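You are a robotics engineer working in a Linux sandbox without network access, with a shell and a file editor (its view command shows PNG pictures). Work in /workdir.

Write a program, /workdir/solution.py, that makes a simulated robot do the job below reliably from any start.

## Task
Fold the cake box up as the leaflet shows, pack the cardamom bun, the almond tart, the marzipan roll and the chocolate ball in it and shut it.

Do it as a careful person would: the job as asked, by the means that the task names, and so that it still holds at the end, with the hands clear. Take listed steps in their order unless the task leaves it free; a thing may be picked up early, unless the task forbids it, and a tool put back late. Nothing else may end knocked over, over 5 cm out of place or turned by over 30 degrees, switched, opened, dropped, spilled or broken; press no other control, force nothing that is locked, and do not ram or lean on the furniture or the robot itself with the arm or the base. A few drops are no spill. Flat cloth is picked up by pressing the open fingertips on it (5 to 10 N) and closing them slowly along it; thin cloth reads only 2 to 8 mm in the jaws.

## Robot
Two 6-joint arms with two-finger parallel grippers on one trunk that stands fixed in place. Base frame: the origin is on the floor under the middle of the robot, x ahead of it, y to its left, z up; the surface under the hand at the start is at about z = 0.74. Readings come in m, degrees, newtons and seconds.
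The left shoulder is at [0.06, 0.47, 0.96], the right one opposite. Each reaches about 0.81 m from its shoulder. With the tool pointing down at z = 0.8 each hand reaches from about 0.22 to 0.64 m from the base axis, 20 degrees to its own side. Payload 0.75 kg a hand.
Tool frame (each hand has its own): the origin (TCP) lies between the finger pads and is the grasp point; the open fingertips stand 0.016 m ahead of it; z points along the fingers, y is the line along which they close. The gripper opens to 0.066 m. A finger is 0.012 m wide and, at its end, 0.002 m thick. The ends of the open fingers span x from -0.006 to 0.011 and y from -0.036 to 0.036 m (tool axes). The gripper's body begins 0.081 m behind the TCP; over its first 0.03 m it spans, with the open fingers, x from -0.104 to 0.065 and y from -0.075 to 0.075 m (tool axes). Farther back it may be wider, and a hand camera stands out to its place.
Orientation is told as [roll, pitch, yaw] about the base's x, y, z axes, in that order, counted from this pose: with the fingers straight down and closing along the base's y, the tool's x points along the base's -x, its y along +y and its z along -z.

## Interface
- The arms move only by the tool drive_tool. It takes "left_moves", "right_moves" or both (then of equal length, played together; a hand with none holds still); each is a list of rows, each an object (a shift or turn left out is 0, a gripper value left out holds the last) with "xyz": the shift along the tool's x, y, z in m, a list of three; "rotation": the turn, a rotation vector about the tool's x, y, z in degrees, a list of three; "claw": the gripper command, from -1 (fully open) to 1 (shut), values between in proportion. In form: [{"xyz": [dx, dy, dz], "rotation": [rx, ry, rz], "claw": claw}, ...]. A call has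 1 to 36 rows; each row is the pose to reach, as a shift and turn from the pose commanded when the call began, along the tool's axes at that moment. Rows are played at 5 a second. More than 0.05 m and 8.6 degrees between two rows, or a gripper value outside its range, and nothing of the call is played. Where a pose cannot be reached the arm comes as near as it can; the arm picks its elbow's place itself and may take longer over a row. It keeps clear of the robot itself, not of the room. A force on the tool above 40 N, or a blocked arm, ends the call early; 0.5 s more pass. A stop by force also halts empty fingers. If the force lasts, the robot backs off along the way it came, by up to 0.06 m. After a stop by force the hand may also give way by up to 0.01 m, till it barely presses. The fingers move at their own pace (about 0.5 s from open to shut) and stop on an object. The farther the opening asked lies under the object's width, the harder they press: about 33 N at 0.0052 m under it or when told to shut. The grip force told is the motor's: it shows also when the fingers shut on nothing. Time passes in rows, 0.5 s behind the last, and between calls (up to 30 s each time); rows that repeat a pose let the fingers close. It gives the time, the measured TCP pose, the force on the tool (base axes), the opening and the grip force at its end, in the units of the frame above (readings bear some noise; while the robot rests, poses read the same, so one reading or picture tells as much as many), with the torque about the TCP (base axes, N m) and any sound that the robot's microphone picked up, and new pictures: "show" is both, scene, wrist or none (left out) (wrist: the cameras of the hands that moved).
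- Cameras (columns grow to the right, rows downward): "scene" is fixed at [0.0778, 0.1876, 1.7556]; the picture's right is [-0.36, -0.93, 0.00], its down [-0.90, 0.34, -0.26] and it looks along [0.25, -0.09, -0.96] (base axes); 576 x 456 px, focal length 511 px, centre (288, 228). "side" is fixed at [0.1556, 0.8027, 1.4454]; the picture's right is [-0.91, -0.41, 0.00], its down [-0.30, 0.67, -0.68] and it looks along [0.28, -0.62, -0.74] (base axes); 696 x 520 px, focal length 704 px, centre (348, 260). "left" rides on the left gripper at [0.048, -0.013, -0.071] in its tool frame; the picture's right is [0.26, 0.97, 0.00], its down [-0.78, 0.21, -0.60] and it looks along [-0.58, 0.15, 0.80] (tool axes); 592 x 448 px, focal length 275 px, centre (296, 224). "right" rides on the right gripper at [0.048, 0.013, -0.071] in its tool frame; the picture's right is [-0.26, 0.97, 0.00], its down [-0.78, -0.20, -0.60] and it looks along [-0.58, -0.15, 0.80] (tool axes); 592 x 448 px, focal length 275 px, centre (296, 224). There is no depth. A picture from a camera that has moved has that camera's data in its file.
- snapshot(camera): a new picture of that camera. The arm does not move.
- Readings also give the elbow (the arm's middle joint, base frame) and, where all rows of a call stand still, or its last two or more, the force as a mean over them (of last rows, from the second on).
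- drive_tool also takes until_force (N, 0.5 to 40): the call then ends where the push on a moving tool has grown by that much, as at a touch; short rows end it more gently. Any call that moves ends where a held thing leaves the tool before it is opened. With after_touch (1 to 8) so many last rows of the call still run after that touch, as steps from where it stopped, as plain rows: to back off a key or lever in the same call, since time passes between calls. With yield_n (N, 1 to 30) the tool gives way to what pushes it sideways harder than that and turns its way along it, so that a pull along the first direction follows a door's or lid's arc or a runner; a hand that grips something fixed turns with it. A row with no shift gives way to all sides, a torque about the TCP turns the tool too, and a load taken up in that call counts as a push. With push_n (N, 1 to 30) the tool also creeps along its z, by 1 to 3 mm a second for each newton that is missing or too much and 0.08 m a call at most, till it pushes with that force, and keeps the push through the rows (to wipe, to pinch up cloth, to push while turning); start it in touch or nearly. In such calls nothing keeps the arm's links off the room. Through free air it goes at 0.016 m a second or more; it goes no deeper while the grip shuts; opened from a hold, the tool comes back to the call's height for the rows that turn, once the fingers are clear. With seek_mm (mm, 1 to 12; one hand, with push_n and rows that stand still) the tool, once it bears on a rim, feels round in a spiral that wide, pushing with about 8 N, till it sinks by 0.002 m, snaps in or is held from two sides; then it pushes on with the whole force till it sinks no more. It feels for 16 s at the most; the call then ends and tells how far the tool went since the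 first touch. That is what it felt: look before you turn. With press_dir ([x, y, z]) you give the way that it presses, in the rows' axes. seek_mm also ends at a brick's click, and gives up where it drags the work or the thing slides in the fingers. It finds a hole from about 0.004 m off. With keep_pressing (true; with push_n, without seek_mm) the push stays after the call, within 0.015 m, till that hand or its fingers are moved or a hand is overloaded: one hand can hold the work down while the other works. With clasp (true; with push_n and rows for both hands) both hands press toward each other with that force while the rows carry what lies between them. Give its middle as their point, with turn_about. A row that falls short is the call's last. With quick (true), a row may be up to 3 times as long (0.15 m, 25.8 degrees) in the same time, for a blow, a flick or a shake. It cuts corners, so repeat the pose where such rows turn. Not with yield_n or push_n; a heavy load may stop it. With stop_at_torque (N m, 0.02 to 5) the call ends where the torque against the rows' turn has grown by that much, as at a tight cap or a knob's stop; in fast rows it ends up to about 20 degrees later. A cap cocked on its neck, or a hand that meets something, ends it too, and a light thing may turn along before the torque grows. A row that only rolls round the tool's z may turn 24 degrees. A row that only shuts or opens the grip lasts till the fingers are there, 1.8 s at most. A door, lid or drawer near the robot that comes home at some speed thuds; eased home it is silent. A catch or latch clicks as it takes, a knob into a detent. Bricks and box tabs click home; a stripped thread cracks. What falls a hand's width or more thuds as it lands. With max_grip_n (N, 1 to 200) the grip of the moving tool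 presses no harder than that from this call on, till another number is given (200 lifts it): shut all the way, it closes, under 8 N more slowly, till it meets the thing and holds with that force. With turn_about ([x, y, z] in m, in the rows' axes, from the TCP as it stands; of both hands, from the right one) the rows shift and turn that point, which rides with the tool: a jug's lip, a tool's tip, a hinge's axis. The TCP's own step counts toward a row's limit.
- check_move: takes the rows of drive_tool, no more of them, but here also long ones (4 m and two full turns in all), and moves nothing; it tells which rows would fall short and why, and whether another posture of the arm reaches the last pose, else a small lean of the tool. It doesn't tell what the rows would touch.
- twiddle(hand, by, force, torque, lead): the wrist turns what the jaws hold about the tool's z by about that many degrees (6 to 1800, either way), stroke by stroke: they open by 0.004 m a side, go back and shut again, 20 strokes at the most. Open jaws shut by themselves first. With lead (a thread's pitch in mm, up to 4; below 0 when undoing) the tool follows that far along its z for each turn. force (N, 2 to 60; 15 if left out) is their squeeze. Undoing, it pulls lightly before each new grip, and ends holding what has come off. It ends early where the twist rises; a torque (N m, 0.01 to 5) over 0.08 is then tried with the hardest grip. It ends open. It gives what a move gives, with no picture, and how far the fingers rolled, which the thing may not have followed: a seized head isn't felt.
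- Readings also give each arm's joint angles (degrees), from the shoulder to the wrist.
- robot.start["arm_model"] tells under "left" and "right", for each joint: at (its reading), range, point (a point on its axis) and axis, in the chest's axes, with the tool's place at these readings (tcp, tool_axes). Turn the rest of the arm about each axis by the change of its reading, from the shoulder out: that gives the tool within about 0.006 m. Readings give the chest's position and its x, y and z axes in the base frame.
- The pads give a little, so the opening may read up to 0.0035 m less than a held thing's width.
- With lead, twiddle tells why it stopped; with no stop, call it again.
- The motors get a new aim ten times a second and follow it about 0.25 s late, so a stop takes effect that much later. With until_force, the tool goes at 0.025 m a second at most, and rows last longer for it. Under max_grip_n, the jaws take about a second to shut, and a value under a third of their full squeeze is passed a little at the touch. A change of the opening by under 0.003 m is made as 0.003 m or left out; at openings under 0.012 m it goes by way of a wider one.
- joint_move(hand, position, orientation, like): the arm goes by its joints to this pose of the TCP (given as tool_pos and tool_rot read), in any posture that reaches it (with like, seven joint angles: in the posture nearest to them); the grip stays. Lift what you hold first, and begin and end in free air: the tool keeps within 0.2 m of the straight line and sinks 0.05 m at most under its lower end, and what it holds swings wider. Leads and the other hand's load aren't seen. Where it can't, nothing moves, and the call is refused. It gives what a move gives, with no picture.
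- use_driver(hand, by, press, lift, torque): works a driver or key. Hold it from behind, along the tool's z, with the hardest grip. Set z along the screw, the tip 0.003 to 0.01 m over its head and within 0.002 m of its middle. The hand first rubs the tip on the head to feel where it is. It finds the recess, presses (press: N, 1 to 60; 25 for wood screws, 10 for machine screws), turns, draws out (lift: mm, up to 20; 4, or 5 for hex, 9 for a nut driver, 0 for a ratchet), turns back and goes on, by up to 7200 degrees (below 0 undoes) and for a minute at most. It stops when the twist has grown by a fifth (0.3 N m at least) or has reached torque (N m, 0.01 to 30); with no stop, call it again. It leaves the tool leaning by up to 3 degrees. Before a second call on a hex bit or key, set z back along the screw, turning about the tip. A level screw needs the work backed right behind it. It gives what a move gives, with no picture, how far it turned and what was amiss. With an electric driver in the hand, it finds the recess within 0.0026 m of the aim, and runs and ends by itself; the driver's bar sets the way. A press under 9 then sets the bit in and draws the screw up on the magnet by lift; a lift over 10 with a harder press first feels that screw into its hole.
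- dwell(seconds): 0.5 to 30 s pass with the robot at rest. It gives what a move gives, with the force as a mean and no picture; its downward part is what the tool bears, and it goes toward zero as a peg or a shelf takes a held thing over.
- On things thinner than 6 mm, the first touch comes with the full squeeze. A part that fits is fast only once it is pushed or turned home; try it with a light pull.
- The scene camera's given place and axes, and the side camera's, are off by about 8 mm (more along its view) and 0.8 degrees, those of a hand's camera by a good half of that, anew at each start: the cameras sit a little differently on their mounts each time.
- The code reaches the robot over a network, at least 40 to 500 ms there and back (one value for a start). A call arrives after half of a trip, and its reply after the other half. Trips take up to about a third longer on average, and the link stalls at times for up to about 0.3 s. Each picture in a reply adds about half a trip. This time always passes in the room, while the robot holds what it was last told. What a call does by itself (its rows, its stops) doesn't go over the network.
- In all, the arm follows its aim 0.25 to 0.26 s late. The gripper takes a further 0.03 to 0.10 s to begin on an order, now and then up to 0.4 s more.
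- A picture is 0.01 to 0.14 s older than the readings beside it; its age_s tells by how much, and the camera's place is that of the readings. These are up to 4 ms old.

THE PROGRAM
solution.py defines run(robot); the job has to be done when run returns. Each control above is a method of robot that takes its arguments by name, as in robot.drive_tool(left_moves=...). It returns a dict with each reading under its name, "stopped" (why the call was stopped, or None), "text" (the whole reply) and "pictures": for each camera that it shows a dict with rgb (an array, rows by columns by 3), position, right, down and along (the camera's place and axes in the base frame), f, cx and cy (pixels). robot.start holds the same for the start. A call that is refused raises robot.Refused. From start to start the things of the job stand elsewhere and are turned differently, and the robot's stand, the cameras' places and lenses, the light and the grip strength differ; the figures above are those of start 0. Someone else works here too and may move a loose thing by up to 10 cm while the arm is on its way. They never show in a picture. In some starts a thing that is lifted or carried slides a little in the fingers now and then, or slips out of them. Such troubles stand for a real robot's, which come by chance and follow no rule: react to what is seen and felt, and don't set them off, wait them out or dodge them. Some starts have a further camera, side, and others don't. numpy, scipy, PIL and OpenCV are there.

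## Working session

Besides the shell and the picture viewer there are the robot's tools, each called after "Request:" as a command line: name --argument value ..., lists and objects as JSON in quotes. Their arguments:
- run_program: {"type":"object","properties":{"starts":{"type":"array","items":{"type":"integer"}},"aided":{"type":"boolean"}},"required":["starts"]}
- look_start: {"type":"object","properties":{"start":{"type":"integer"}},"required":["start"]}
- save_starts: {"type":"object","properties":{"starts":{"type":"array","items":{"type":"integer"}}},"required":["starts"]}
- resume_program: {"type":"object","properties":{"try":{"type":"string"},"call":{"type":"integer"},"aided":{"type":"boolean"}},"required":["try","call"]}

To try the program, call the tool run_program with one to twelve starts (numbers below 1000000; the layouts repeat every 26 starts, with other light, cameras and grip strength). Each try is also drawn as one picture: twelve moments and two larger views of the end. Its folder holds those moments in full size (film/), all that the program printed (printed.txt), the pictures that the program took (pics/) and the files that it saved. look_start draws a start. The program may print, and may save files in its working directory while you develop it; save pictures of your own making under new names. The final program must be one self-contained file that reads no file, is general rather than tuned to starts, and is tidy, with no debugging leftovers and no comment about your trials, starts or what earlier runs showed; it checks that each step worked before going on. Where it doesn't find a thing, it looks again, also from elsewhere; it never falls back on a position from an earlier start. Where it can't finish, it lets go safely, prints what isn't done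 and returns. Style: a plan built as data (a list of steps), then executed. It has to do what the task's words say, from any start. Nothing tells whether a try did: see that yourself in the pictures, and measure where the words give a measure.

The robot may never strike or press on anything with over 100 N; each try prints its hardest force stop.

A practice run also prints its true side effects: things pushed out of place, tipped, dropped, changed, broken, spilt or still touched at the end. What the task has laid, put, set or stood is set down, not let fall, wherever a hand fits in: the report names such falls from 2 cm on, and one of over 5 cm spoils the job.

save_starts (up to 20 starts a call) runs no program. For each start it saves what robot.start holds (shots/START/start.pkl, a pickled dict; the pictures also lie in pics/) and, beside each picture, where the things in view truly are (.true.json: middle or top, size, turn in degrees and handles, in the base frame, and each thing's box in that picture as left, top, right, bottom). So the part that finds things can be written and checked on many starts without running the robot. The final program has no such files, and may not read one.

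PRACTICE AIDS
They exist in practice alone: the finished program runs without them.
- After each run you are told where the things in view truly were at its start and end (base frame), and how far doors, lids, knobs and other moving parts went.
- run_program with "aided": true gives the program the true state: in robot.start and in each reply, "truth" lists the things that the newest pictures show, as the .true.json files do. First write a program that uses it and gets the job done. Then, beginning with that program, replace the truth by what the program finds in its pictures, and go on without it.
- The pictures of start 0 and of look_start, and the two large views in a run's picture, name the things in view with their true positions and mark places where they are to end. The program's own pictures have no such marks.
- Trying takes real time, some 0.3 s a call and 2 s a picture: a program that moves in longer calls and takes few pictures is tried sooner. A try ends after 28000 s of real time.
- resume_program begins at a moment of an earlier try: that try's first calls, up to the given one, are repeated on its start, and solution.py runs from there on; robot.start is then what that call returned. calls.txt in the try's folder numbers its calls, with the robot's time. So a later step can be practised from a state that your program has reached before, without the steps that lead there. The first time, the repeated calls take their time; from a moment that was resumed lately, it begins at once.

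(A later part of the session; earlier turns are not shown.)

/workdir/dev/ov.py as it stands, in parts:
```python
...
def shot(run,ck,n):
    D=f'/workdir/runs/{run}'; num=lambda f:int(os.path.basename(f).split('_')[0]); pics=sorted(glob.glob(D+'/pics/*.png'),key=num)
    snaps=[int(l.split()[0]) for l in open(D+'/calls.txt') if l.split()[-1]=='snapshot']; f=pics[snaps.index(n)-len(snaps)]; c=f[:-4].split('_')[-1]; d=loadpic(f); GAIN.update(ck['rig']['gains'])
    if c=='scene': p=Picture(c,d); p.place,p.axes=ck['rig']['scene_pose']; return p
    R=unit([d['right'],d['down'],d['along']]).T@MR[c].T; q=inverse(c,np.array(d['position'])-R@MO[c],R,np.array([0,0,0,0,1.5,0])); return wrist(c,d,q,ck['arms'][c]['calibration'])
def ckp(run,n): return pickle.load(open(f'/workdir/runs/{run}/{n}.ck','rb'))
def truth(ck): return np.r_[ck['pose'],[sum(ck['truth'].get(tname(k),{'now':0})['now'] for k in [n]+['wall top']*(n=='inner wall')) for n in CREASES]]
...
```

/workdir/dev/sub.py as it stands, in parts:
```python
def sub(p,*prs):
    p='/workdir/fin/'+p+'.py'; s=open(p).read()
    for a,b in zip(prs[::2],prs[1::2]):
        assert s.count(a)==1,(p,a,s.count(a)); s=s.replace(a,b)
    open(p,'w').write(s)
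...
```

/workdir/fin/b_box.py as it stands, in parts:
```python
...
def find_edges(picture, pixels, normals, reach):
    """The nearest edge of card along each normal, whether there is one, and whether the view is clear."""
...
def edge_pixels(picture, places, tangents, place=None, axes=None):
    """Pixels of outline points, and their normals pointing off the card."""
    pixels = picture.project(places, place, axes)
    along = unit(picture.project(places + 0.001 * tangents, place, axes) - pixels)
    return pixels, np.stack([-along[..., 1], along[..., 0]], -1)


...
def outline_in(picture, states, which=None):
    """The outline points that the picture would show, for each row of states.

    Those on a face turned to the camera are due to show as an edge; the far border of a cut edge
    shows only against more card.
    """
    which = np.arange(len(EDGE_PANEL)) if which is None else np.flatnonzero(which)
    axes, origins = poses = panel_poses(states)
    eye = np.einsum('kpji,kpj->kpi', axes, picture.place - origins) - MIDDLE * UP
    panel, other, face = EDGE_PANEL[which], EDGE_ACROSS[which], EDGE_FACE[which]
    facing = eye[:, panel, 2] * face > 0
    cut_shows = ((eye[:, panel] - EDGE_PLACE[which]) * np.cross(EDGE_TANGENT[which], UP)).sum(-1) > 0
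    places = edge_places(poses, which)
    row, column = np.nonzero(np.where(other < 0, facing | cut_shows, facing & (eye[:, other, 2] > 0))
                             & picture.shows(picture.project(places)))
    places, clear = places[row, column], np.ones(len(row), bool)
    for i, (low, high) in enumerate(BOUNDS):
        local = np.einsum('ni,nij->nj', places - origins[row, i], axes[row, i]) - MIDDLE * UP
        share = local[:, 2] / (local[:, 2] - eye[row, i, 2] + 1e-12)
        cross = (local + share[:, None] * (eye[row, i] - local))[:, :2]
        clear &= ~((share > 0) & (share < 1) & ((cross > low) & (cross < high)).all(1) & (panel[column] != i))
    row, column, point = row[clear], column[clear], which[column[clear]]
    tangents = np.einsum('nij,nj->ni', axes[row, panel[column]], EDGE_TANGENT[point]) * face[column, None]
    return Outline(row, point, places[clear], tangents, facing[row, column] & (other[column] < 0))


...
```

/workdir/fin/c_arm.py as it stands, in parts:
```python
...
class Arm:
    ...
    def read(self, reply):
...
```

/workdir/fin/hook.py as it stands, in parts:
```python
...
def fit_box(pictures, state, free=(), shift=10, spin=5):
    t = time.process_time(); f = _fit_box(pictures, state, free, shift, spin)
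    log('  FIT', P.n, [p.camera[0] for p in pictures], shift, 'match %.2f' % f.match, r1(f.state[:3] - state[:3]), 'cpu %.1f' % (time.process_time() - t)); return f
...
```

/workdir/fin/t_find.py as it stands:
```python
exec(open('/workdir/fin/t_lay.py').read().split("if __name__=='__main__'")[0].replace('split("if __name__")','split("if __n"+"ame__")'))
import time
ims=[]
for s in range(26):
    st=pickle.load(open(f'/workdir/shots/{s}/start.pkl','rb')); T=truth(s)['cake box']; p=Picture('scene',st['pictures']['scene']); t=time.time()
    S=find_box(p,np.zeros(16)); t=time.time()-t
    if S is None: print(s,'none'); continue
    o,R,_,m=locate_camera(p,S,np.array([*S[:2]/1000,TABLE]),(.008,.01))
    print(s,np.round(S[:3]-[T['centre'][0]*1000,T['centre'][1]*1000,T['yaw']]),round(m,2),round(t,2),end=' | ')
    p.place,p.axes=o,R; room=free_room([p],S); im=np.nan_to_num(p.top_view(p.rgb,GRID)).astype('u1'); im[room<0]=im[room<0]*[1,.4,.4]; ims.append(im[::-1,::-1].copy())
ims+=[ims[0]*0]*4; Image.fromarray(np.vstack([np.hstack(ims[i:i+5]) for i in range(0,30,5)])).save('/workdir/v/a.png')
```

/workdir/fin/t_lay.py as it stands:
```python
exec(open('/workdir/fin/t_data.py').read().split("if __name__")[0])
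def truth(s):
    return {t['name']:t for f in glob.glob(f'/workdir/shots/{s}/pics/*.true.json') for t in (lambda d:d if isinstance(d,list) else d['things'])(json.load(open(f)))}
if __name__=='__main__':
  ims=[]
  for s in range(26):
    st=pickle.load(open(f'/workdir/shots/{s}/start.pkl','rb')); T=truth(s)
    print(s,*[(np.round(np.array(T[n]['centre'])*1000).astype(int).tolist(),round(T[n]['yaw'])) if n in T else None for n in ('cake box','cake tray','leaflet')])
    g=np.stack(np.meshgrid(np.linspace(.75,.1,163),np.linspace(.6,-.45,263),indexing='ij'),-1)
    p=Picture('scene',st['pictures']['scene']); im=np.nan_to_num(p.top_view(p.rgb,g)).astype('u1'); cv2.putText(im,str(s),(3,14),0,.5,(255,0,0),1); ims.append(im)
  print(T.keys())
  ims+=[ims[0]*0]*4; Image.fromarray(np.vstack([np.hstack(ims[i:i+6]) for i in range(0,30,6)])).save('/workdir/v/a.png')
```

```bash
cd /workdir; cat dev/sub.py dev/ov.py fin/t_fit.py lgs.sh; grep -n snapshot runs/078_start48/calls.txt | tail -22 | cut -c1-70; grep -E '^---|FIT|^===' runs/078_start48/log.txt | cut -c1-170 | head -30
```

```text
def sub(p,*prs):
    p='/workdir/fin/'+p+'.py'; s=open(p).read()
    for a,b in zip(prs[::2],prs[1::2]):
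        assert s.count(a)==1,(p,a,s.count(a)); s=s.replace(a,b)
    open(p,'w').write(s)
def cut(p,a,b,new):
    p='/workdir/fin/'+p+'.py'; s=open(p).read(); i=s.index(a); j=s.index(b,i) if b else len(s); open(p,'w').write(s[:i]+new+s[j:])
"overlay: python3 dev/ov.py run ck call [call...]  (draws the checkpoint's estimate on those snapshots; 'T' prefix for the truth)"
import sys; A=sys.argv[1:]; __name__='x'
exec(open('/workdir/fin/t_data.py').read())
def shot(run,ck,n):
    D=f'/workdir/runs/{run}'; num=lambda f:int(os.path.basename(f).split('_')[0]); pics=sorted(glob.glob(D+'/pics/*.png'),key=num)
    snaps=[int(l.split()[0]) for l in open(D+'/calls.txt') if l.split()[-1]=='snapshot']; f=pics[snaps.index(n)-len(snaps)]; c=f[:-4].split('_')[-1]; d=loadpic(f); GAIN.update(ck['rig']['gains'])
    if c=='scene': p=Picture(c,d); p.place,p.axes=ck['rig']['scene_pose']; return p
    R=unit([d['right'],d['down'],d['along']]).T@MR[c].T; q=inverse(c,np.array(d['position'])-R@MO[c],R,np.array([0,0,0,0,1.5,0])); return wrist(c,d,q,ck['arms'][c]['calibration'])
def ckp(run,n): return pickle.load(open(f'/workdir/runs/{run}/{n}.ck','rb'))
def truth(ck): return np.r_[ck['pose'],[sum(ck['truth'].get(tname(k),{'now':0})['now'] for k in [n]+['wall top']*(n=='inner wall')) for n in CREASES]]
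if A:
    ck=ckp(A[0],A[1].lstrip('T')); S=truth(ck) if A[1][0]=='T' else ck['job']['box']; ims=[]
    for n in A[2:]:
        p=shot(A[0],ck,int(n)); f=fit_box([p],S,shift=5,spin=2.5); print(n,p.camera,round(f.match,2),(f.state-S)[:3].round(1),f.doubt[:3].round(1),f.edges.sum()); ims.append(draw(p,S))
    sheet(ims,min(3,len(ims)) if len(ims)!=4 else 2)
exec(open('/workdir/fin/t_data.py').read().split("if __name__")[0])
import time
np.set_printoptions(precision=1,suppress=True,linewidth=220)
rng=np.random.default_rng(1); ims=[]; E=[]; T0=time.process_time()
for run in sys.argv[1].split(','):
    prev=None; sc=scene_pose(int(run.split('start')[1]))
    for ck,m in items(run):
        S=state_of(ck)
        if m and prev is not None and abs(S[SLOT['back wall']])<2:
            h=m[0]; p=wrist(h,loadpic(m[1]),ck['arm'][h]['qm'],ck['arm'][h]['x']); ps=Picture('scene',loadpic(m[2])); ps.place,ps.axes=sc
            k=max(range(3,16),key=lambda i:abs(S[i]-prev[i])); nm=CREASES[k-3]; s0=prev.copy(); s0[:3]=S[:3]+rng.normal(size=3)*[4,4,2]; sd=nm.split()[0]
            if 'ear' in nm and S[k]>30: free=[{sd+' side':(60,100)},{nm:(-20,110)}]
            elif 'ear' in nm or 'side' in nm and S[k]>80: nm=sd+' side'; k=SLOT[nm]; free=[{nm:(40,105)},{sd+' front ear':(-45,10)},{sd+' back ear':(-45,10)}]
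            else: free=[{nm:(-3,110)}]
            t=time.process_time(); f=fit_box([p,ps] if '-s' in sys.argv else [p],s0,free); t=time.process_time()-t
            e=f.state-S; E.append(np.r_[e[:3],e[k],t]); ks=[SLOT[n] for g in free for n in g]
            if abs(e[ks]).max()>4 or abs(e[:2]).max()>2.5:
                print(run[-2:],ck['n'],f'{nm:16s}',S[ks],'e',e[ks],f.doubt[ks],f'n{f.edges[INDEX[nm]]:3d} pose',e[:3],f.doubt[:3],f'm{f.match:.2f}')
                ims.append(draw(p,f.state)); cv2.putText(ims[-1],f"{run[-2:]} {ck['n']}",(5,20),0,.6,(0,255,0),2)
        prev=S
print(len(E),np.median(np.abs(E),0),np.percentile(np.abs(E),90,0))
if ims: sheet(ims[-6:] if "-l" in sys.argv else ims)
# ./lgs.sh nruns width [pattern]: the '---' lines of the last nruns runs
for d in $(ls -d /workdir/runs/* | tail -$1); do echo "## $(basename $d)"; grep -E -- "${3:-^---|^STOP|^CAL}" $d/log.txt | sed -E "s/ +/ /g; s/'//g; s/\[ /[/g; s/\. / /g; s/\.\]/]/g; s/STOP stopped in row/STOP/" | cut -c1-$2; done
1874:1874 1657.7 s snapshot
1877:1877 1665.8 s snapshot
1880:1880 1672.5 s snapshot
1881:1881 1672.7 s snapshot
1884:1884 1680.9 s snapshot
1887:1887 1687.4 s snapshot
1888:1888 1687.6 s snapshot
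1891:1891 1695.5 s snapshot
1894:1894 1700.4 s snapshot
1915:1915 1725.5 s snapshot
1916:1916 1725.7 s snapshot
1929:1929 1750.4 s snapshot
1930:1930 1750.6 s snapshot
1937:1937 1758.1 s snapshot
1962:1962 1788.0 s snapshot
1963:1963 1788.1 s snapshot
1970:1970 1795.4 s snapshot
1991:1991 1823.2 s snapshot
1992:1992 1823.3 s snapshot
1999:1999 1830.5 s snapshot
2018:2018 1857.0 s snapshot
2019:2019 1857.1 s snapshot
=== STEP 14 roll the inner wall over and click it home 1840 t1618
  FIT 1847 ['r'] 5 match 0.66 -0.4 0.3 -0.2 cpu 0.0
--- FAILED 1864 Unreachable the right hand would fall short play<build<clinch<lock_front<run
  FIT 1874 ['l', 's'] 10 match 0.32 0.9 1.2 0.1 cpu 1.2
  FIT 1874 ['l', 's'] 30 match 0.30 1.1 5.2 0.1 cpu 0.9
--- find 1877 t1666 333 109 -5 d 3.0 -1.3 0.7 fw90 iw179 f60 rs90 rfe90 rbe80 rw88(-5) ls90 lfe90 lbe74 lw89(-3) 
  FIT 1881 ['l', 's'] 10 match 0.32 -2.4 0.7 -0.6 cpu 1.2
  FIT 1881 ['l', 's'] 30 match 0.31 -2.0 4.5 -0.7 cpu 1.0
--- find 1884 t1681 333 109 -5 d 3.0 -1.3 0.7 fw90 iw179 f60 rs90 rfe90 rbe80 rw88(-5) ls90 lfe90 lbe74 lw89(-3) 
  FIT 1888 ['l', 's'] 10 match 0.34 -2.5 1.0 -0.7 cpu 0.8
  FIT 1888 ['l', 's'] 30 match 0.30 -2.1 4.9 -0.8 cpu 1.0
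--- find 1891 t1695 333 109 -5 d 3.0 -1.3 0.7 fw90 iw179 f60 rs90 rfe90 rbe80 rw88(-5) ls90 lfe90 lbe74 lw89(-3) 
--- FAILED 1891 Failed the box does not look as it should look<survey<run<run<<module>
=== end None 1891 t1695 333 109 -5 d 3.0 -1.3 0.7 fw90 iw179 f60 rs90 rfe90 rbe80 rw88(-5) ls90 lfe90 lbe74 lw89(-3) 
=== STEP 15 raise the back wall and lid 1891 t1695
  FIT 1894 ['r'] 5 match 0.61 -3.2 0.9 -0.8 cpu 0.0
  FIT 1916 ['l', 's'] 10 match 0.69 4.3 0.5 1.5 cpu 0.6
  FIT 1916 ['l', 's'] 30 match 0.65 3.4 0.2 1.3 cpu 0.6
--- look_at_lid<hoist_lid 1916 t1725 335 112 -4 d 1.7 -3.0 0.8 fw90 iw179 bw7 l20 f60(-12) rs89 rfe90 rbe81 rw88(-4) ls88 lfe90 lbe80(-4) lw89(-4) 
  FIT 1930 ['l', 's'] 10 match 0.69 0.0 0.2 -0.2 cpu 0.7
  FIT 1930 ['l', 's'] 30 match 0.69 0.0 0.2 -0.2 cpu 0.7
--- look_at_lid<push_lid_up 1930 t1750 335 112 -4 d 1.7 -1.9 0.6 fw90 iw179 bw4 l18 f60 rs89 rfe90 rbe81 rw88(-3) ls88 lfe90 lbe80 lw89(-5) 
  FIT 1937 ['r'] 5 match 0.67 -3.1 1.7 -0.6 cpu 0.0
  FIT 1963 ['l', 's'] 10 match 0.69 2.4 -4.0 0.5 cpu 0.5
  FIT 1963 ['l', 's'] 30 match 0.75 1.7 -4.0 0.4 cpu 0.5
--- look_at_lid<push_lid_up 1963 t1788 335 109 -4 d 1.4 -2.1 0.6 fw90 iw179 bw4 l20 f61 rs89 rfe90 rbe81 rw88 ls89 lfe90 lbe80 lw89 
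  FIT 1970 ['r'] 5 match 0.64 -2.6 2.0 -0.2 cpu 0.0
  FIT 1992 ['l', 's'] 10 match 0.76 1.9 -4.2 0.2 cpu 0.7
--- look_at_lid<push_lid_up 1992 t1823 335 107 -4 d 1.1 -1.4 0.6 fw90 iw179 bw4 l22 f61 rs89 rfe90 rbe81 rw88 ls89 lfe90 lbe80 lw89 
  FIT 1999 ['r'] 5 match 0.62 -2.3 1.6 -0.5 cpu 0.0
```

```bash
cd /workdir; cat fin/t_data.py; cat >> dev/ov.py <<'EOF'
def dots(p,S,z=2):
    o=outline_in(p,S[None]); px,nm=edge_pixels(p,o.places,o.tangents); found,ok,clear=find_edges(p,px,nm,2); err=np.abs(((px-found)*nm).sum(1))
    im=cv2.resize(np.ascontiguousarray(p.rgb),None,fx=z,fy=z,interpolation=cv2.INTER_CUBIC)
    for (x,y),d,k,c,e in zip((px+.5)*z,o.due,ok,clear,err):
        col=(90,90,90) if not c else ((0,200,0) if k and e<1.5 else (255,0,0)) if d else ((0,200,255) if k and e<1.5 else (255,160,255))
        cv2.circle(im,(int(x),int(y)),2,col,-1)
    return im
EOF
cat > dev/ov2.py <<'EOF'
import sys; B=sys.argv[1:]; sys.argv=sys.argv[:1]; exec(open('/workdir/dev/ov.py').read())
ck=ckp(B[0],B[1].lstrip('T')); S=truth(ck) if B[1][0]=='T' else ck['job']['box']; p=shot(B[0],ck,int(B[2])); f=fit_box([p],S,shift=5,spin=2.5); print(f.match,(f.state-S)[:3])
cv2.imwrite('/workdir/v/a.png',dots(p,f.state)[...,::-1])
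EOF
python3 dev/ov2.py 078_start48 T1891 1873
```

```text
"dataset: for each checkpoint the last wrist picture, the scene picture and the truth"
import sys,glob,os,json,pickle,re
sys.path.insert(0,'/workdir/fin')
exec(open('/workdir/fin/a_geom.py').read()+open('/workdir/fin/b_box.py').read()+open('/workdir/fin/c_arm.py').read()+open('/workdir/fin/d_find.py').read())
from PIL import Image
MO={'left':np.array([48.15,-12.66,-70.75])/1000,'right':np.array([48.15,12.66,-70.75])/1000}
MR={h:Rotation.from_matrix(np.array([[0.256*s,0.9667,0],[-0.7755,0.2054*s,-0.597],[-0.5771,0.1528*s,0.8023]]).T).as_matrix() for h,s in (('left',1),('right',-1))}
def loadpic(f):
    d=json.load(open(f[:-4]+'.json')); d['rgb']=np.array(Image.open(f).convert('RGB')); return d
_P=Picture
GAIN={}
def Picture(c,d,q=None):
    return _P(c,d,GAIN.get(c,white_balance(d['rgb'])),q)
def gains(run):
    for c in ('scene','left','right'): GAIN[c]=white_balance(loadpic(sorted(glob.glob(f'/workdir/runs/{run}/pics/*_{c}.png'),key=lambda f:int(os.path.basename(f).split('_')[0]))[0])['rgb'])
def tname(n): return 'cake box '+{'flap':'lid flap','right wing':'right lid wing','left wing':'left lid wing'}.get(n,n)
def state_of(ck):
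    T=ck['truth']; return np.r_[ck['c'][:2]*1000,turn_of(ck['B'])[2],[sum(T.get(tname(k),{'now':0})['now'] for k in [n]+['wall top']*(n=='inner wall')) for n in CREASES]]
def wrist(h,d,q,x):
    p=Picture(h,d,q); tp,tR=forward(h,q+joint_errors(x,q)); p.place=tp+tR@(MO[h]+x[:3]); p.axes=tR@cv2.Rodrigues(np.array(x[3:6]))[0]@MR[h]; return p
def items(run):
    gains(run); D=f'/workdir/runs/{run}'; calls=[l.split() for l in open(D+'/calls.txt')]; snaps=[int(c[0]) for c in calls if c[-1]=='snapshot']
    pics=sorted(glob.glob(D+'/pics/*.png'),key=lambda f:int(os.path.basename(f).split('_')[0])); J=[json.load(open(f[:-4]+'.json')) for f in pics]
    num=lambda f:int(os.path.basename(f).split('_')[0]); off=max(num(p) for p in pics if p.endswith('scene.png'))-snaps[-1]
    for f in sorted(glob.glob(D+'/[0-9]*.ck'),key=lambda f:int(os.path.basename(f)[:-3])):
        ck=pickle.load(open(f,'rb')); out=None
        for h in ('left','right'):
            q=ck['arm'][h]['qm']; tp,tR=forward(h,q); o=tp+tR@MO[h]
            c=[i for i,(p,j) in enumerate(zip(pics,J)) if p.endswith(h+'.png') and np.linalg.norm(o-j['position'])<.0025 and np.linalg.norm((tR@MR[h])[:,2]-j['along'])<.012 and i+1<len(pics) and pics[i+1].endswith('scene.png') and abs(num(p)-ck['n']-off)<30]
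            if c and out is None: out=(h,min(c,key=lambda i:abs(num(pics[i])+1-ck['n']-off)))
        yield ck,(out and (out[0],pics[out[1]],pics[out[1]+1]))
def draw(p,state,k=1,col=(255,0,0)):
    im=cv2.resize(p.rgb,None,fx=k,fy=k); o=outline_in(p,state[None])
    for (u,v),d in zip(p.project(o.places),o.due): cv2.circle(im,(int((u+.5)*k),int((v+.5)*k)),1,col if d else (0,0,255),-1)
    return im
def scene_pose(start):
    p=Picture('scene',loadpic(f'/workdir/runs/062_start{start}/pics/003_scene.png'))
    b=[t for f in glob.glob(f'/workdir/shots/{start%26}/pics/*.true.json') for t in (lambda d:d if isinstance(d,list) else d['things'])(json.load(open(f))) if t['name']=='cake box'][0]
    S=np.zeros(16); S[:3]=[b['centre'][0]*1000,b['centre'][1]*1000,b['yaw']]
    o,R,_,m=locate_camera(p,S,np.array([*b['centre'][:2],TABLE]),(.012,.012)); print('scene',m); return o,R
def sheet(ims,cols=3,n=9):
    ims=[cv2.resize(i,(592,448)) for i in ims[:n]]; ims+=[ims[0]*0]*(-len(ims)%cols); Image.fromarray(np.vstack([np.hstack(ims[i:i+cols]) for i in range(0,len(ims),cols)])).save('/workdir/v/a.png')
if __name__=='__main__':
    for r in ('062_start28','062_start45','062_start48','071_start48','070_start45'):
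        I=list(items(r)); print(r,len(I),sum(bool(b) for a,b in I))
0.625 [-0.52415136 -1.43996957  0.32078009]
```

View /workdir/v/a.png

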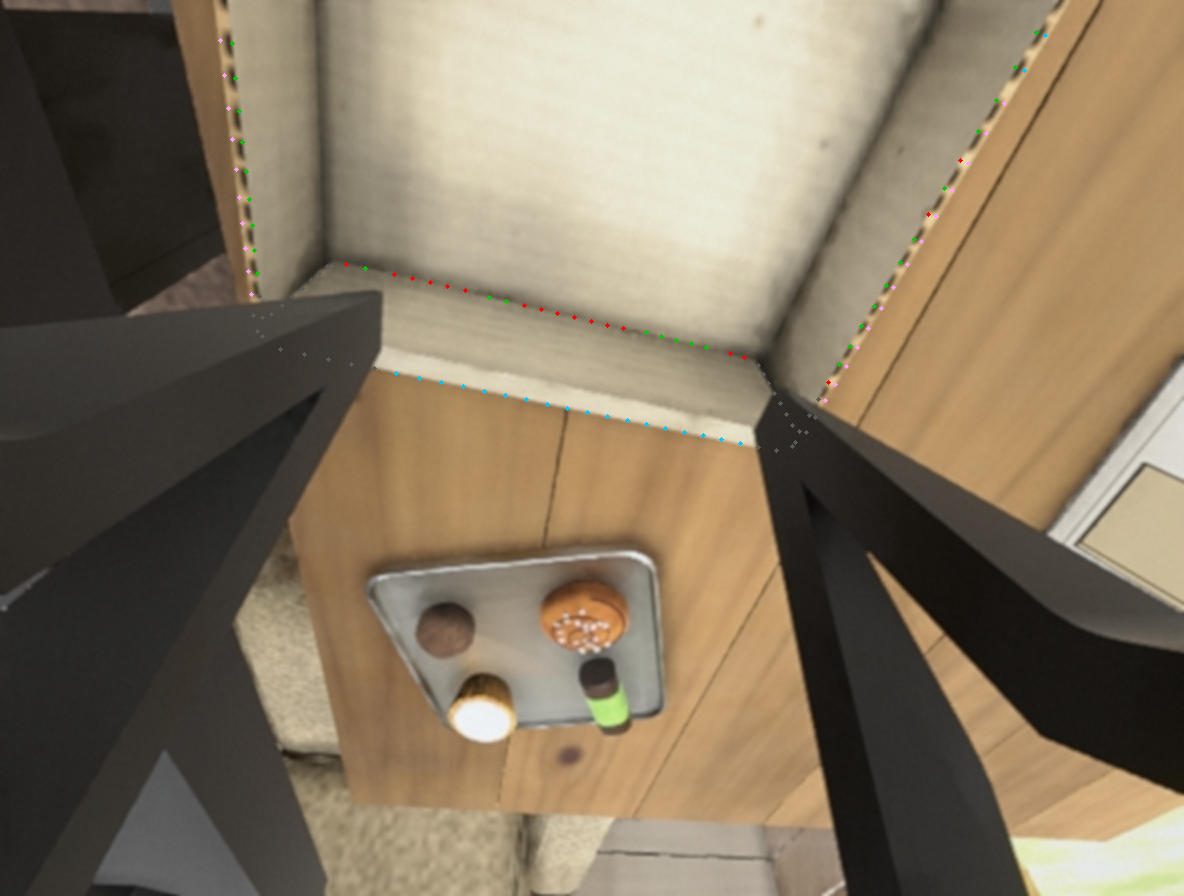

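```bash
cd /workdir; python3 fin/t_fit.py 062_start28,062_start45,062_start48 -s | tail -8 | cut -c1-150
python3 - <<'EOF'
exec(open('/workdir/dev/sub.py').read())
sub('b_box','''    Those on a face turned to the camera are due to show as an edge; the far border of a cut edge
    shows only against more card.
''','''    Those on a face turned to the camera are due to show as an edge, unless only more card lies beside them.
''',
'''    places, clear = places[row, column], np.ones(len(row), bool)
''','''    places, clear, backed = places[row, column], np.ones(len(row), bool), np.zeros(len(row), bool)
''',
'''        clear &= ~((share > 0) & (share < 1) & ((cross > low) & (cross < high)).all(1) & (panel[column] != i))
    row, column, point = row[clear], column[clear], which[column[clear]]
''','''        met = (share < 1) & ((cross > low) & (cross < high)).all(1) & (panel[column] != i)
        clear &= ~(met & (share > 0))
        backed |= met & (other[column] != i)
    due = facing[row, column] & (~backed | cut_shows[row, column] & (other[column] < 0))
    row, column, point = row[clear], column[clear], which[column[clear]]
''',
"tangents, facing[row, column] & (other[column] < 0))","tangents, due[clear])")
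EOF
python3 fin/t_fit.py 062_start28,062_start45,062_start48 -s | tail -8 | cut -c1-150;  python3 dev/ov.py 078_start48 T1891 1847 1873 1880 1894; python3 dev/ov2.py 078_start48 T1891 1894
```

```text
scene 0.9665551839464883
scene 0.9665551839464883
1847 right 1.0 [-0.8 -2.5  0.1] [0.9 0.6 0.3] 27
1873 left 0.85 [-0.5 -1.3  0.2] [0.9 0.8 0.2] 45
1880 left 0.85 [-0.5 -1.1  0. ] [0.9 0.8 0.2] 45
1894 right 0.87 [ 0.5 -0.9 -0.2] [0.7 0.7 0.2] 33
0.868421052631579 [ 0.52361966 -0.86145224 -0.18418047]Traceback (most recent call last):
  File "/workdir/fin/t_fit.py", line 7, in <module>
    for ck,m in items(run):
                ~~~~~^^^^^
  File "<string>", line 25, in items
  File "<string>", line 25, in <lambda>
ValueError: invalid literal for int() with base 10: '989n'
Traceback (most recent call last):
  File "/workdir/fin/t_fit.py", line 7, in <module>
    for ck,m in items(run):
                ~~~~~^^^^^
  File "<string>", line 25, in items
  File "<string>", line 25, in <lambda>
ValueError: invalid literal for int() with base 10: '989n'
```

View /workdir/v/a.png

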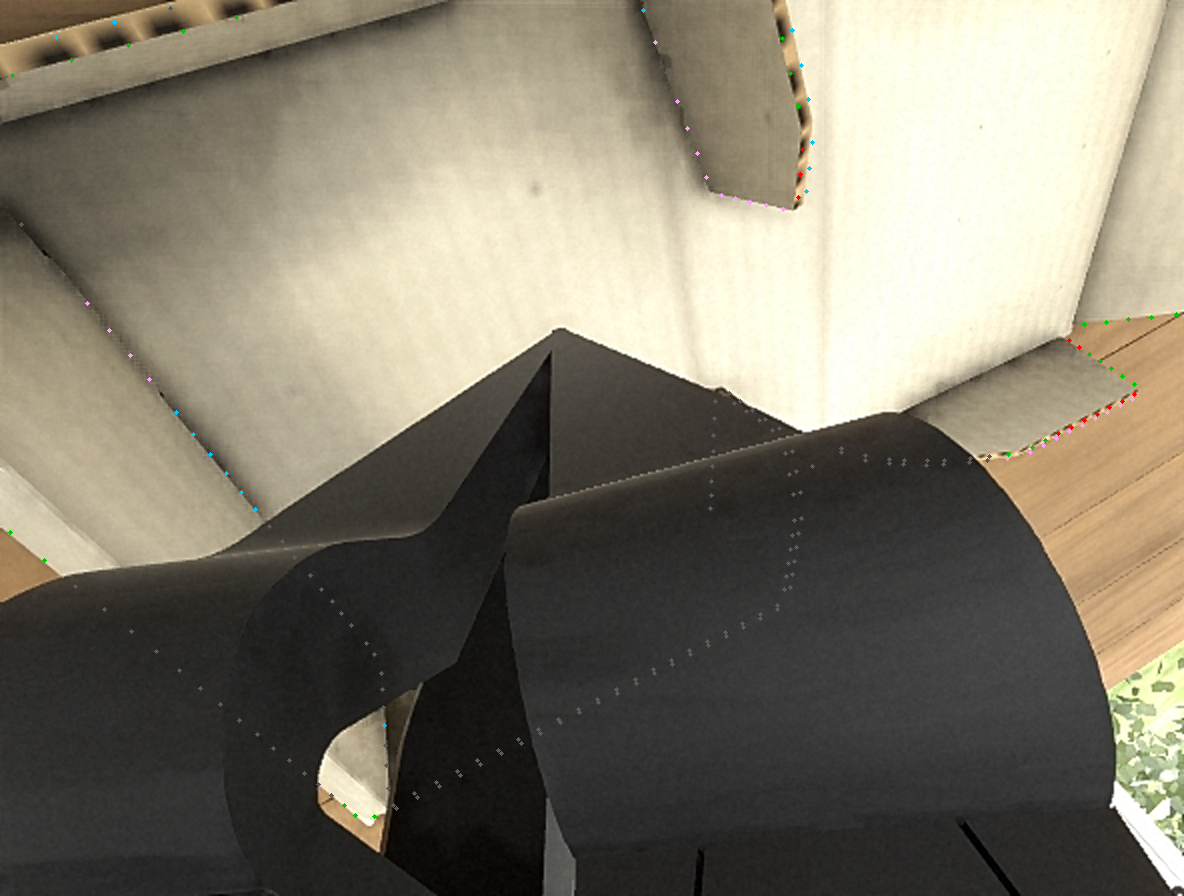

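```bash
cd /workdir; sed -i "s#glob.glob(D+'/\[0-9\]\*.ck')#glob.glob(D+'/*[0-9].ck')#" fin/t_data.py; python3 fin/t_fit.py 062_start28,062_start45,062_start48 -s | tail -12 | cut -c1-150; python3 fin/t_find.py | tail -3 | cut -c1-200
```

```text
45 69 right side       [0.2] e [1.9] [1.1] n 24 pose [-3.3  0.3  1. ] [0.5 0.7 0.1] m1.00
45 435 flap             [10.6] e [-4.6] [2.4] n 42 pose [ 0.   0.2 -0.1] [0.8 0.5 0.1] m1.00
45 470 flap             [21.3] e [-10.3] [3.1] n 40 pose [ 0.6 -0.8 -0.2] [0.8 0.5 0.1] m0.88
45 969 left side        [85.2 -8.2 -8.1] e [ 1.3 10.9  7.8] [0.2 0.6 6. ] n 38 pose [-0.5 -0.3 -0.1] [0.5 0.6 0.1] m0.84
45 1004 left side        [ 91.  -30.7 -30.7] e [ 0.3 -0.5 22.6] [0.2 0.4 6. ] n 38 pose [ 0.1 -0.1 -0.2] [0.5 0.6 0.1] m0.93
45 1041 right side       [86.  -8.8 -8.8] e [-0.1 -0.  10. ] [0.3 0.4 6. ] n 24 pose [-0.5  0.6  0.2] [0.5 0.6 0.1] m0.91
scene 0.9264214046822743
48 312 right side       [103.7   0.   -0.2] e [-16.   -5.7   4.9] [0.9 1.7 2.3] n  7 pose [ 6.5  0.8 -0.3] [1.2 1.2 0.2] m0.00
48 1320 left side        [84.9 -6.1 -6. ] e [-0.1 10.9 -0. ] [0.5 0.6 1. ] n 30 pose [ 0.  -1.9  0.1] [0.6 0.6 0.1] m0.84
48 1357 left side        [ 88.2 -17.8 -17.8] e [ 0.8 19.3  0.3] [0.2 0.7 1. ] n 44 pose [-0.3 -1.5  0. ] [0.5 0.6 0.1] m0.83
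48 1462 left front ear   [76.6 72.7] e [-0.3 -0.9] [0.2 0.3] n 21 pose [ 0.  -3.8  0.2] [0.5 0.4 0.1] m0.92
95 [0.4 0.5 0.1 0.4 0.2] [0.9 1.5 0.2 2.2 0.3]
0 [-9. -7.  1.] 0.88 0.38 | 1 [ 8. -5.  1.] 0.92 0.41 | 2 [ 12. -25.   2.] 0.91 0.39 | 3 [-5. 25.  0.] 0.91 0.32 | 4 [-9. 10. -1.] 0.92 0.37 | 5 [8. 5. 1.] 0.81 0.36 | 6 [10. 15.  0.] 0.91 0.36 | 7 [-
```

```bash
cd /workdir; sed -n 1,22p runs/078_start48/log.txt | cut -c1-175; grep -n -A22 'STEP 15' runs/078_start48/log.txt | cut -c1-175
```

```text
=== STEP 14 roll the inner wall over and click it home 1840 t1618
  1842 travel<park l 1623.8 [-57.4 314.8 242.0] e 0.6 5.8 2.0 / -0.5 -0.4 1.0 ff 0 0 0 F 10 -3 2 b 5 w 65.9 0.0
  1846 travel<land r 1631.7 [-50.8 -56.7 79.2] e -0.7 -0.2 -3.6 / -0.5 -0.1 0.4 ff 0 0 0 F -6 -16 3 b -3 w 33.9 0.1
  FIT 1847 ['r'] 5 match 0.66 -0.4 0.3 -0.2 cpu 0.0
GLANCE r 1847 t1632 332 108 -5 d 0.1 -0.5 -0.1 fw90 iw178(+3) f60 rs90 rfe90(-3) rbe80 rw88(-5) ls90 lfe90(-3) lbe74 lw89(-3) 
  1849 land<lock_front r 1633.4 [-50.5 -58.3 18.0] e -0.5 -1.7 -4.7 / -0.9 -0.1 -0.1 ff 0 0 0 F -1 -4 4 b -3 w 33.9 0.1
  1851 land<lock_front r 1634.7 [-50.3 -57.1 11.4] e -0.3 -0.6 -1.5 / -0.4 -0.2 -0.0 ff 0 0 0 F 1 5 4 b -0 w 33.9 0.2
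  1853 clinch<lock_front r 1636.5 [-49.8 -68.8 10.7] e 0.2 0.2 -1.2 / -0.1 -0.4 -0.0 ff 0 0 0 F -4 -15 3 b -7 w 8.0 32.7
  PEEK front wall=90.0 wall top=69.6 inner wall=110.5 back wall=-0.1 lid=0.0 lid flap=60.2 tilt 0 333 109 -5
  1857 clinch<lock_front r 1638.5 [-49.7 -68.2 10.7] e 0.3 0.5 -1.2 / -0.1 -0.5 -0.0 ff 0 0 0 F -4 -13 4 b -5 w 8.6 14.7
  PEEK front wall=90.0 wall top=69.6 inner wall=110.4 back wall=-0.1 lid=0.0 lid flap=60.2 tilt 0 333 109 -5
TEXT 1861 ['heard: click, click']
  1861 build<clinch r 1640.5 [-49.9 -68.1 8.7] e 0.1 0.6 0.7 / 0.1 -0.3 -0.3 ff 0 0 -15 F 2 5 18 b 14 w 8.6 13.1
  PEEK front wall=89.7 wall top=80.4 inner wall=100.0 back wall=-0.0 lid=0.0 lid flap=60.2 tilt 0 333 109 -5
SHORT right hand would fall short: row 1, 2 (row 1: the arm would meet the robot's body; short by 0.009 m and 1.0 degrees; no clear posture reaches the last pose from here; it
--- FAILED 1864 Unreachable the right hand would fall short play<build<clinch<lock_front<run
  1866 let_go<run r 1643.6 [-51.6 -63.4 100.9] e -1.6 -1.8 -2.0 / -0.8 -0.2 -0.1 ff 0 0 0 F -1 -1 -8 b -3 w 22.7 0.0
  1870 travel<park r 1651.5 [4.5 -459.0 242.1] e -1.5 -0.3 2.1 / 0.8 -0.7 -0.2 ff 0 0 0 F 9 6 3 b 5 w 65.9 0.0
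  1872 travel<look l 1657.4 [-0.8 -22.5 130.1] e -0.8 -2.5 0.1 / 0.2 -0.9 0.2 ff 0 0 0 F -8 11 1 b -4 w 65.9 0.1
  FIT 1874 ['l', 's'] 10 match 0.32 0.9 1.2 0.1 cpu 1.2
  FIT 1874 ['l', 's'] 30 match 0.30 1.1 5.2 0.1 cpu 0.9
  1876 travel<park l 1665.7 [-59.1 312.5 242.0] e -0.6 4.0 2.0 / -0.4 -0.4 0.2 ff 0 0 0 F 12 -3 1 b 4 w 65.9 0.1
36:=== STEP 15 raise the back wall and lid 1891 t1695
37-  1893 travel<land r 1700.3 [-38.1 19.6 74.9] e -3.1 -0.4 -8.1 / -0.9 0.1 0.0 ff 0 0 0 F -7 -21 2 b -4 w 0.0 25.6
38-  FIT 1894 ['r'] 5 match 0.61 -3.2 0.9 -0.8 cpu 0.0
39-GLANCE r 1894 t1700 333 109 -5 d -0.3 -0.4 -0.1 fw90 iw179 f60 rs90 rfe90 rbe80 rw88(-5) ls90 lfe90 lbe74 lw89(-3) 
40-  1896 land<hold_down r 1702.1 [-37.2 19.0 9.3] e -2.2 -1.0 -3.7 / -0.5 0.1 0.2 ff 0 0 0 F -0 -2 4 b -2 w 0.0 26.0
41-  1898 land<hold_down r 1703.4 [-37.8 19.8 3.9] e -2.8 -0.2 0.9 / -0.3 0.3 0.1 ff 0 0 0 F -8 -21 7 b -4 w 0.0 25.7
42-  1900 build<hold_down r 1704.5 [-37.6 20.1 3.6] e -2.6 0.1 0.6 / -0.3 -0.3 0.6 ff 0 0 -13 F 5 19 15 b 16 w 0.0 25.5
43-  1902 travel<hoist_lid l 1708.0 [-0.5 312.2 73.6] e -0.5 -7.1 -5.4 / -1.3 1.2 -1.0 ff 0 0 0 F 0 0 5 b -5 w 33.9 0.0
44-  1904 hoist_lid<raise_lid l 1709.9 [1.2 277.3 16.8] e 1.2 -5.9 -2.2 / -0.9 0.3 -0.8 ff 0 0 0 F 3 1 6 b -3 w 33.9 0.1
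45-  1906 hoist_lid<raise_lid l 1711.9 [1.2 280.4 15.9] e 1.2 -2.9 -3.1 / -0.6 0.2 -0.7 ff 0 0 0 F 4 2 2 b -5 w 1.9 32.9
46-  1908 hoist_lid<raise_lid l 1715.0 [-1.1 241.2 134.7] e -1.1 5.2 -1.5 / 0.8 0.1 0.5 ff 0 2 3 F -0 -8 -20 b -10 w 1.9 32.4
47-  1910 hoist_lid<raise_lid l 1718.5 [1.9 148.7 202.6] e 1.9 5.0 0.7 / 1.3 -1.7 0.4 ff 0 0 4 F -11 10 -12 b -15 w 1.9 33.2
48-  1912 hoist_lid<raise_lid l 1723.0 [0.2 259.6 161.4] e 0.2 1.9 3.4 / -0.0 -0.9 0.6 ff 0 0 0 F 1 -1 -9 b -6 w 35.8 0.1
49-  1914 travel<look l 1725.4 [-39.9 154.5 234.6] e 0.1 4.5 4.6 / -0.0 -1.4 1.0 ff 0 0 0 F 2 0 -8 b 1 w 65.9 0.2
50-  FIT 1916 ['l', 's'] 10 match 0.69 4.3 0.5 1.5 cpu 0.6
51-  FIT 1916 ['l', 's'] 30 match 0.65 3.4 0.2 1.3 cpu 0.6
52---- look_at_lid<hoist_lid 1916 t1725 335 112 -4 d 1.7 -3.0 0.8 fw90 iw179 bw7 l20 f60(-12) rs89 rfe90 rbe81 rw88(-4) ls88 lfe90 lbe80(-4) lw89(-4) 
53-  1918 travel<push_lid_up l 1731.9 [-1.2 298.9 99.2] e -1.2 -3.2 -3.6 / -1.1 0.7 -0.8 ff 0 0 0 F 3 1 5 b -5 w 0.0 22.5
54-  1920 push_lid_up<raise_lid l 1733.4 [0.2 271.1 46.0] e 0.2 -2.0 -0.9 / -0.5 0.4 -0.4 ff 0 0 0 F 4 2 6 b -2 w 0.0 22.7
55-  1922 push_lid_up<raise_lid l 1737.1 [-2.0 101.2 185.9] e -2.0 -4.3 9.1 / -1.5 0.0 0.4 ff -0 -1 1 F 1 3 -7 b 1 w 0.0 22.8
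56-  1924 push_lid_up<raise_lid l 1742.1 [-4.1 36.7 185.1] e -4.1 -5.0 7.2 / -1.4 0.4 0.1 ff -0 -2 0 F -7 5 2 b -1 w 0.0 22.3
57-  1926 push_lid_up<raise_lid l 1745.2 [-0.5 252.7 119.5] e -0.5 -0.2 -0.2 / -0.3 0.2 -0.7 ff 0 0 0 F -10 -4 2 b -13 w 0.0 22.3
58-  1928 travel<look l 1750.3 [-37.8 152.8 236.6] e 2.2 2.8 6.6 / -0.9 -2.1 1.0 ff 0 0 0 F 2 0 -6 b 2 w 65.9 0.1
```

```bash
cd /workdir; ls runs/078_start48 runs/078_start48/film; cat dev/mont.py; grep -E 'hoist|push_lid' runs/076_start48/log.txt | cut -c1-165
```

```text
runs/078_start48:
1891.ck
1916.ck
1930.ck
1963.ck
1992.ck
2019.ck
2021.ck
calls.txt
film
film.png
log.txt
pics
printed.txt
solution.py

runs/078_start48/film:
00_1618s.png
01_1618s.png
02_1639s.png
03_1641s.png
04_1666s.png
05_1673s.png
06_1688s.png
07_1696s.png
08_1751s.png
09_1788s.png
10_1857s.png
11_1867s.png
import sys,os
from PIL import Image, ImageDraw
def mont(files,out='v/a.png',cols=None,W=592):
    cols=cols or (3 if len(files)>4 else 2 if len(files)>1 else 1)
    H=int(W*0.77); rows=(len(files)+cols-1)//cols
    M=Image.new('RGB',(W*cols,H*rows))
    for i,f in enumerate(files):
        im=Image.open(f).convert('RGB'); k=min(W/im.width,H/im.height); im=im.resize((int(im.width*k),int(im.height*k)),Image.LANCZOS)
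        ImageDraw.Draw(im).text((3,3),os.path.basename(f),fill=(255,0,0)); M.paste(im,((i%cols)*W,(i//cols)*H))
    M.save(out)
if __name__=='__main__':
    a=sys.argv[1:]; W=592; cols=None
    if a[0].isdigit(): W=int(a.pop(0))
    if a[0].isdigit(): cols=int(a.pop(0))
    mont(a,W=W,cols=cols)
  2164 travel<hoist_lid l 1902.1 [1.3 308.3 77.9] e 1.3 -5.7 -4.0 / -1.4 1.0 -1.1 ff 0 0 0 F 3 -1 6 b -3 w 33.9 0.0
  2166 hoist_lid<raise_lid l 1904.0 [0.9 277.1 17.5] e 0.9 -5.0 -2.1 / -1.2 0.0 -0.9 ff 0 0 0 F 3 1 6 b -1 w 33.9 0.0
  2168 hoist_lid<raise_lid l 1906.0 [-0.2 277.8 16.3] e -0.2 -4.3 -3.2 / -0.8 0.5 -0.5 ff 0 0 0 F 4 -0 1 b -6 w 0.0 25.4
  2170 hoist_lid<raise_lid l 1909.1 [5.9 248.3 141.9] e 5.9 12.9 5.7 / 1.8 -1.9 0.5 ff 0 2 3 F 0 1 -9 b -0 w 0.0 25.4
  2172 hoist_lid<raise_lid l 1912.6 [5.6 149.6 213.3] e 5.6 5.9 11.5 / 1.1 -3.6 0.9 ff 0 0 4 F -8 10 -4 b -6 w 0.0 25.8
  2174 hoist_lid<raise_lid l 1917.1 [0.8 253.8 161.0] e 0.8 0.8 2.9 / -0.2 -1.1 0.4 ff 0 0 0 F 1 -2 -9 b -6 w 35.8 0.1
--- look_at_lid<hoist_lid 2178 t1919 337 124 -5 d -0.7 2.8 0.2 fw49(+35) iw117(+59) bw0(+3) l0(-3) f60 rs88 rfe85 rbe80(+4) rw88(-4) ls88 lfe86(-3) lbe74(-74) lw90(-
  2202 travel<hoist_lid l 1940.3 [-2.4 313.4 78.0] e -2.4 -3.6 -5.2 / -0.7 1.4 -1.0 ff 0 0 0 F 1 0 6 b -4 w 33.9 0.1
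  2204 hoist_lid<raise_lid l 1942.3 [0.9 277.5 19.0] e 0.9 -5.2 -3.2 / -0.5 0.4 -0.7 ff 0 0 0 F 3 2 6 b -2 w 33.9 0.0
  2206 hoist_lid<raise_lid l 1944.2 [0.7 277.7 18.6] e 0.7 -5.0 -3.5 / -0.4 0.4 -0.8 ff 0 0 0 F 3 -0 2 b -6 w 1.9 33.2
  2208 hoist_lid<raise_lid l 1947.3 [-0.4 239.8 135.7] e -0.4 4.0 -0.5 / 1.1 -0.2 0.4 ff 0 2 3 F -0 -8 -19 b -9 w 1.9 33.0
  2210 hoist_lid<raise_lid l 1950.8 [-0.2 147.5 203.8] e -0.2 3.7 2.0 / 0.7 -2.1 0.3 ff 0 0 4 F -12 7 -12 b -16 w 1.9 32.5
  2212 hoist_lid<raise_lid l 1955.3 [0.8 259.2 161.2] e 0.8 3.5 3.1 / 0.1 -0.9 0.8 ff 0 0 0 F 1 -1 -8 b -5 w 35.8 0.1
--- look_at_lid<hoist_lid 2216 t1958 339 130 -5 d -0.5 0.3 0.2 fw49(+36) iw112(+64) bw22 l0(+3) f60 rs83(+5) rfe81 rbe81 rw88(-3) ls83(+5) lfe81 lbe83(-83) lw90(-5) 
  2218 travel<push_lid_up l 1963.1 [-2.7 299.3 101.6] e -2.7 -3.6 -5.2 / -0.7 1.5 -0.7 ff 0 0 0 F 3 1 6 b -4 w 0.0 25.0
  2220 push_lid_up<raise_lid l 1964.6 [-0.7 270.4 48.5] e -0.7 -3.5 -2.3 / -0.4 0.6 -0.6 ff 0 0 0 F 4 2 5 b -3 w 0.0 25.8
  2222 push_lid_up<raise_lid l 1967.5 [-0.3 140.8 177.3] e -0.3 -1.6 7.9 / -1.1 0.2 0.6 ff -0 -1 1 F 1 3 -8 b -5 w 0.0 25.3
  2224 push_lid_up<raise_lid l 1972.8 [-3.1 38.2 184.2] e -3.1 -3.5 6.2 / -1.2 0.3 0.5 ff -0 -2 0 F -7 6 3 b -1 w 0.0 25.4
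  2226 push_lid_up<raise_lid l 1976.0 [-2.7 252.6 120.3] e -2.7 -0.2 0.6 / -0.6 0.4 -0.8 ff 0 0 0 F -11 -5 3 b -12 w 0.0 25.5
--- look_at_lid<push_lid_up 2230 t1981 339 129 -5 d -0.4 0.6 -0.1 fw49(+36) iw112(+64) bw40 f59 rs83(+5) rfe81 rbe81 rw88 ls83(+5) lfe81 lbe83(-83) lw90(-3) 
```

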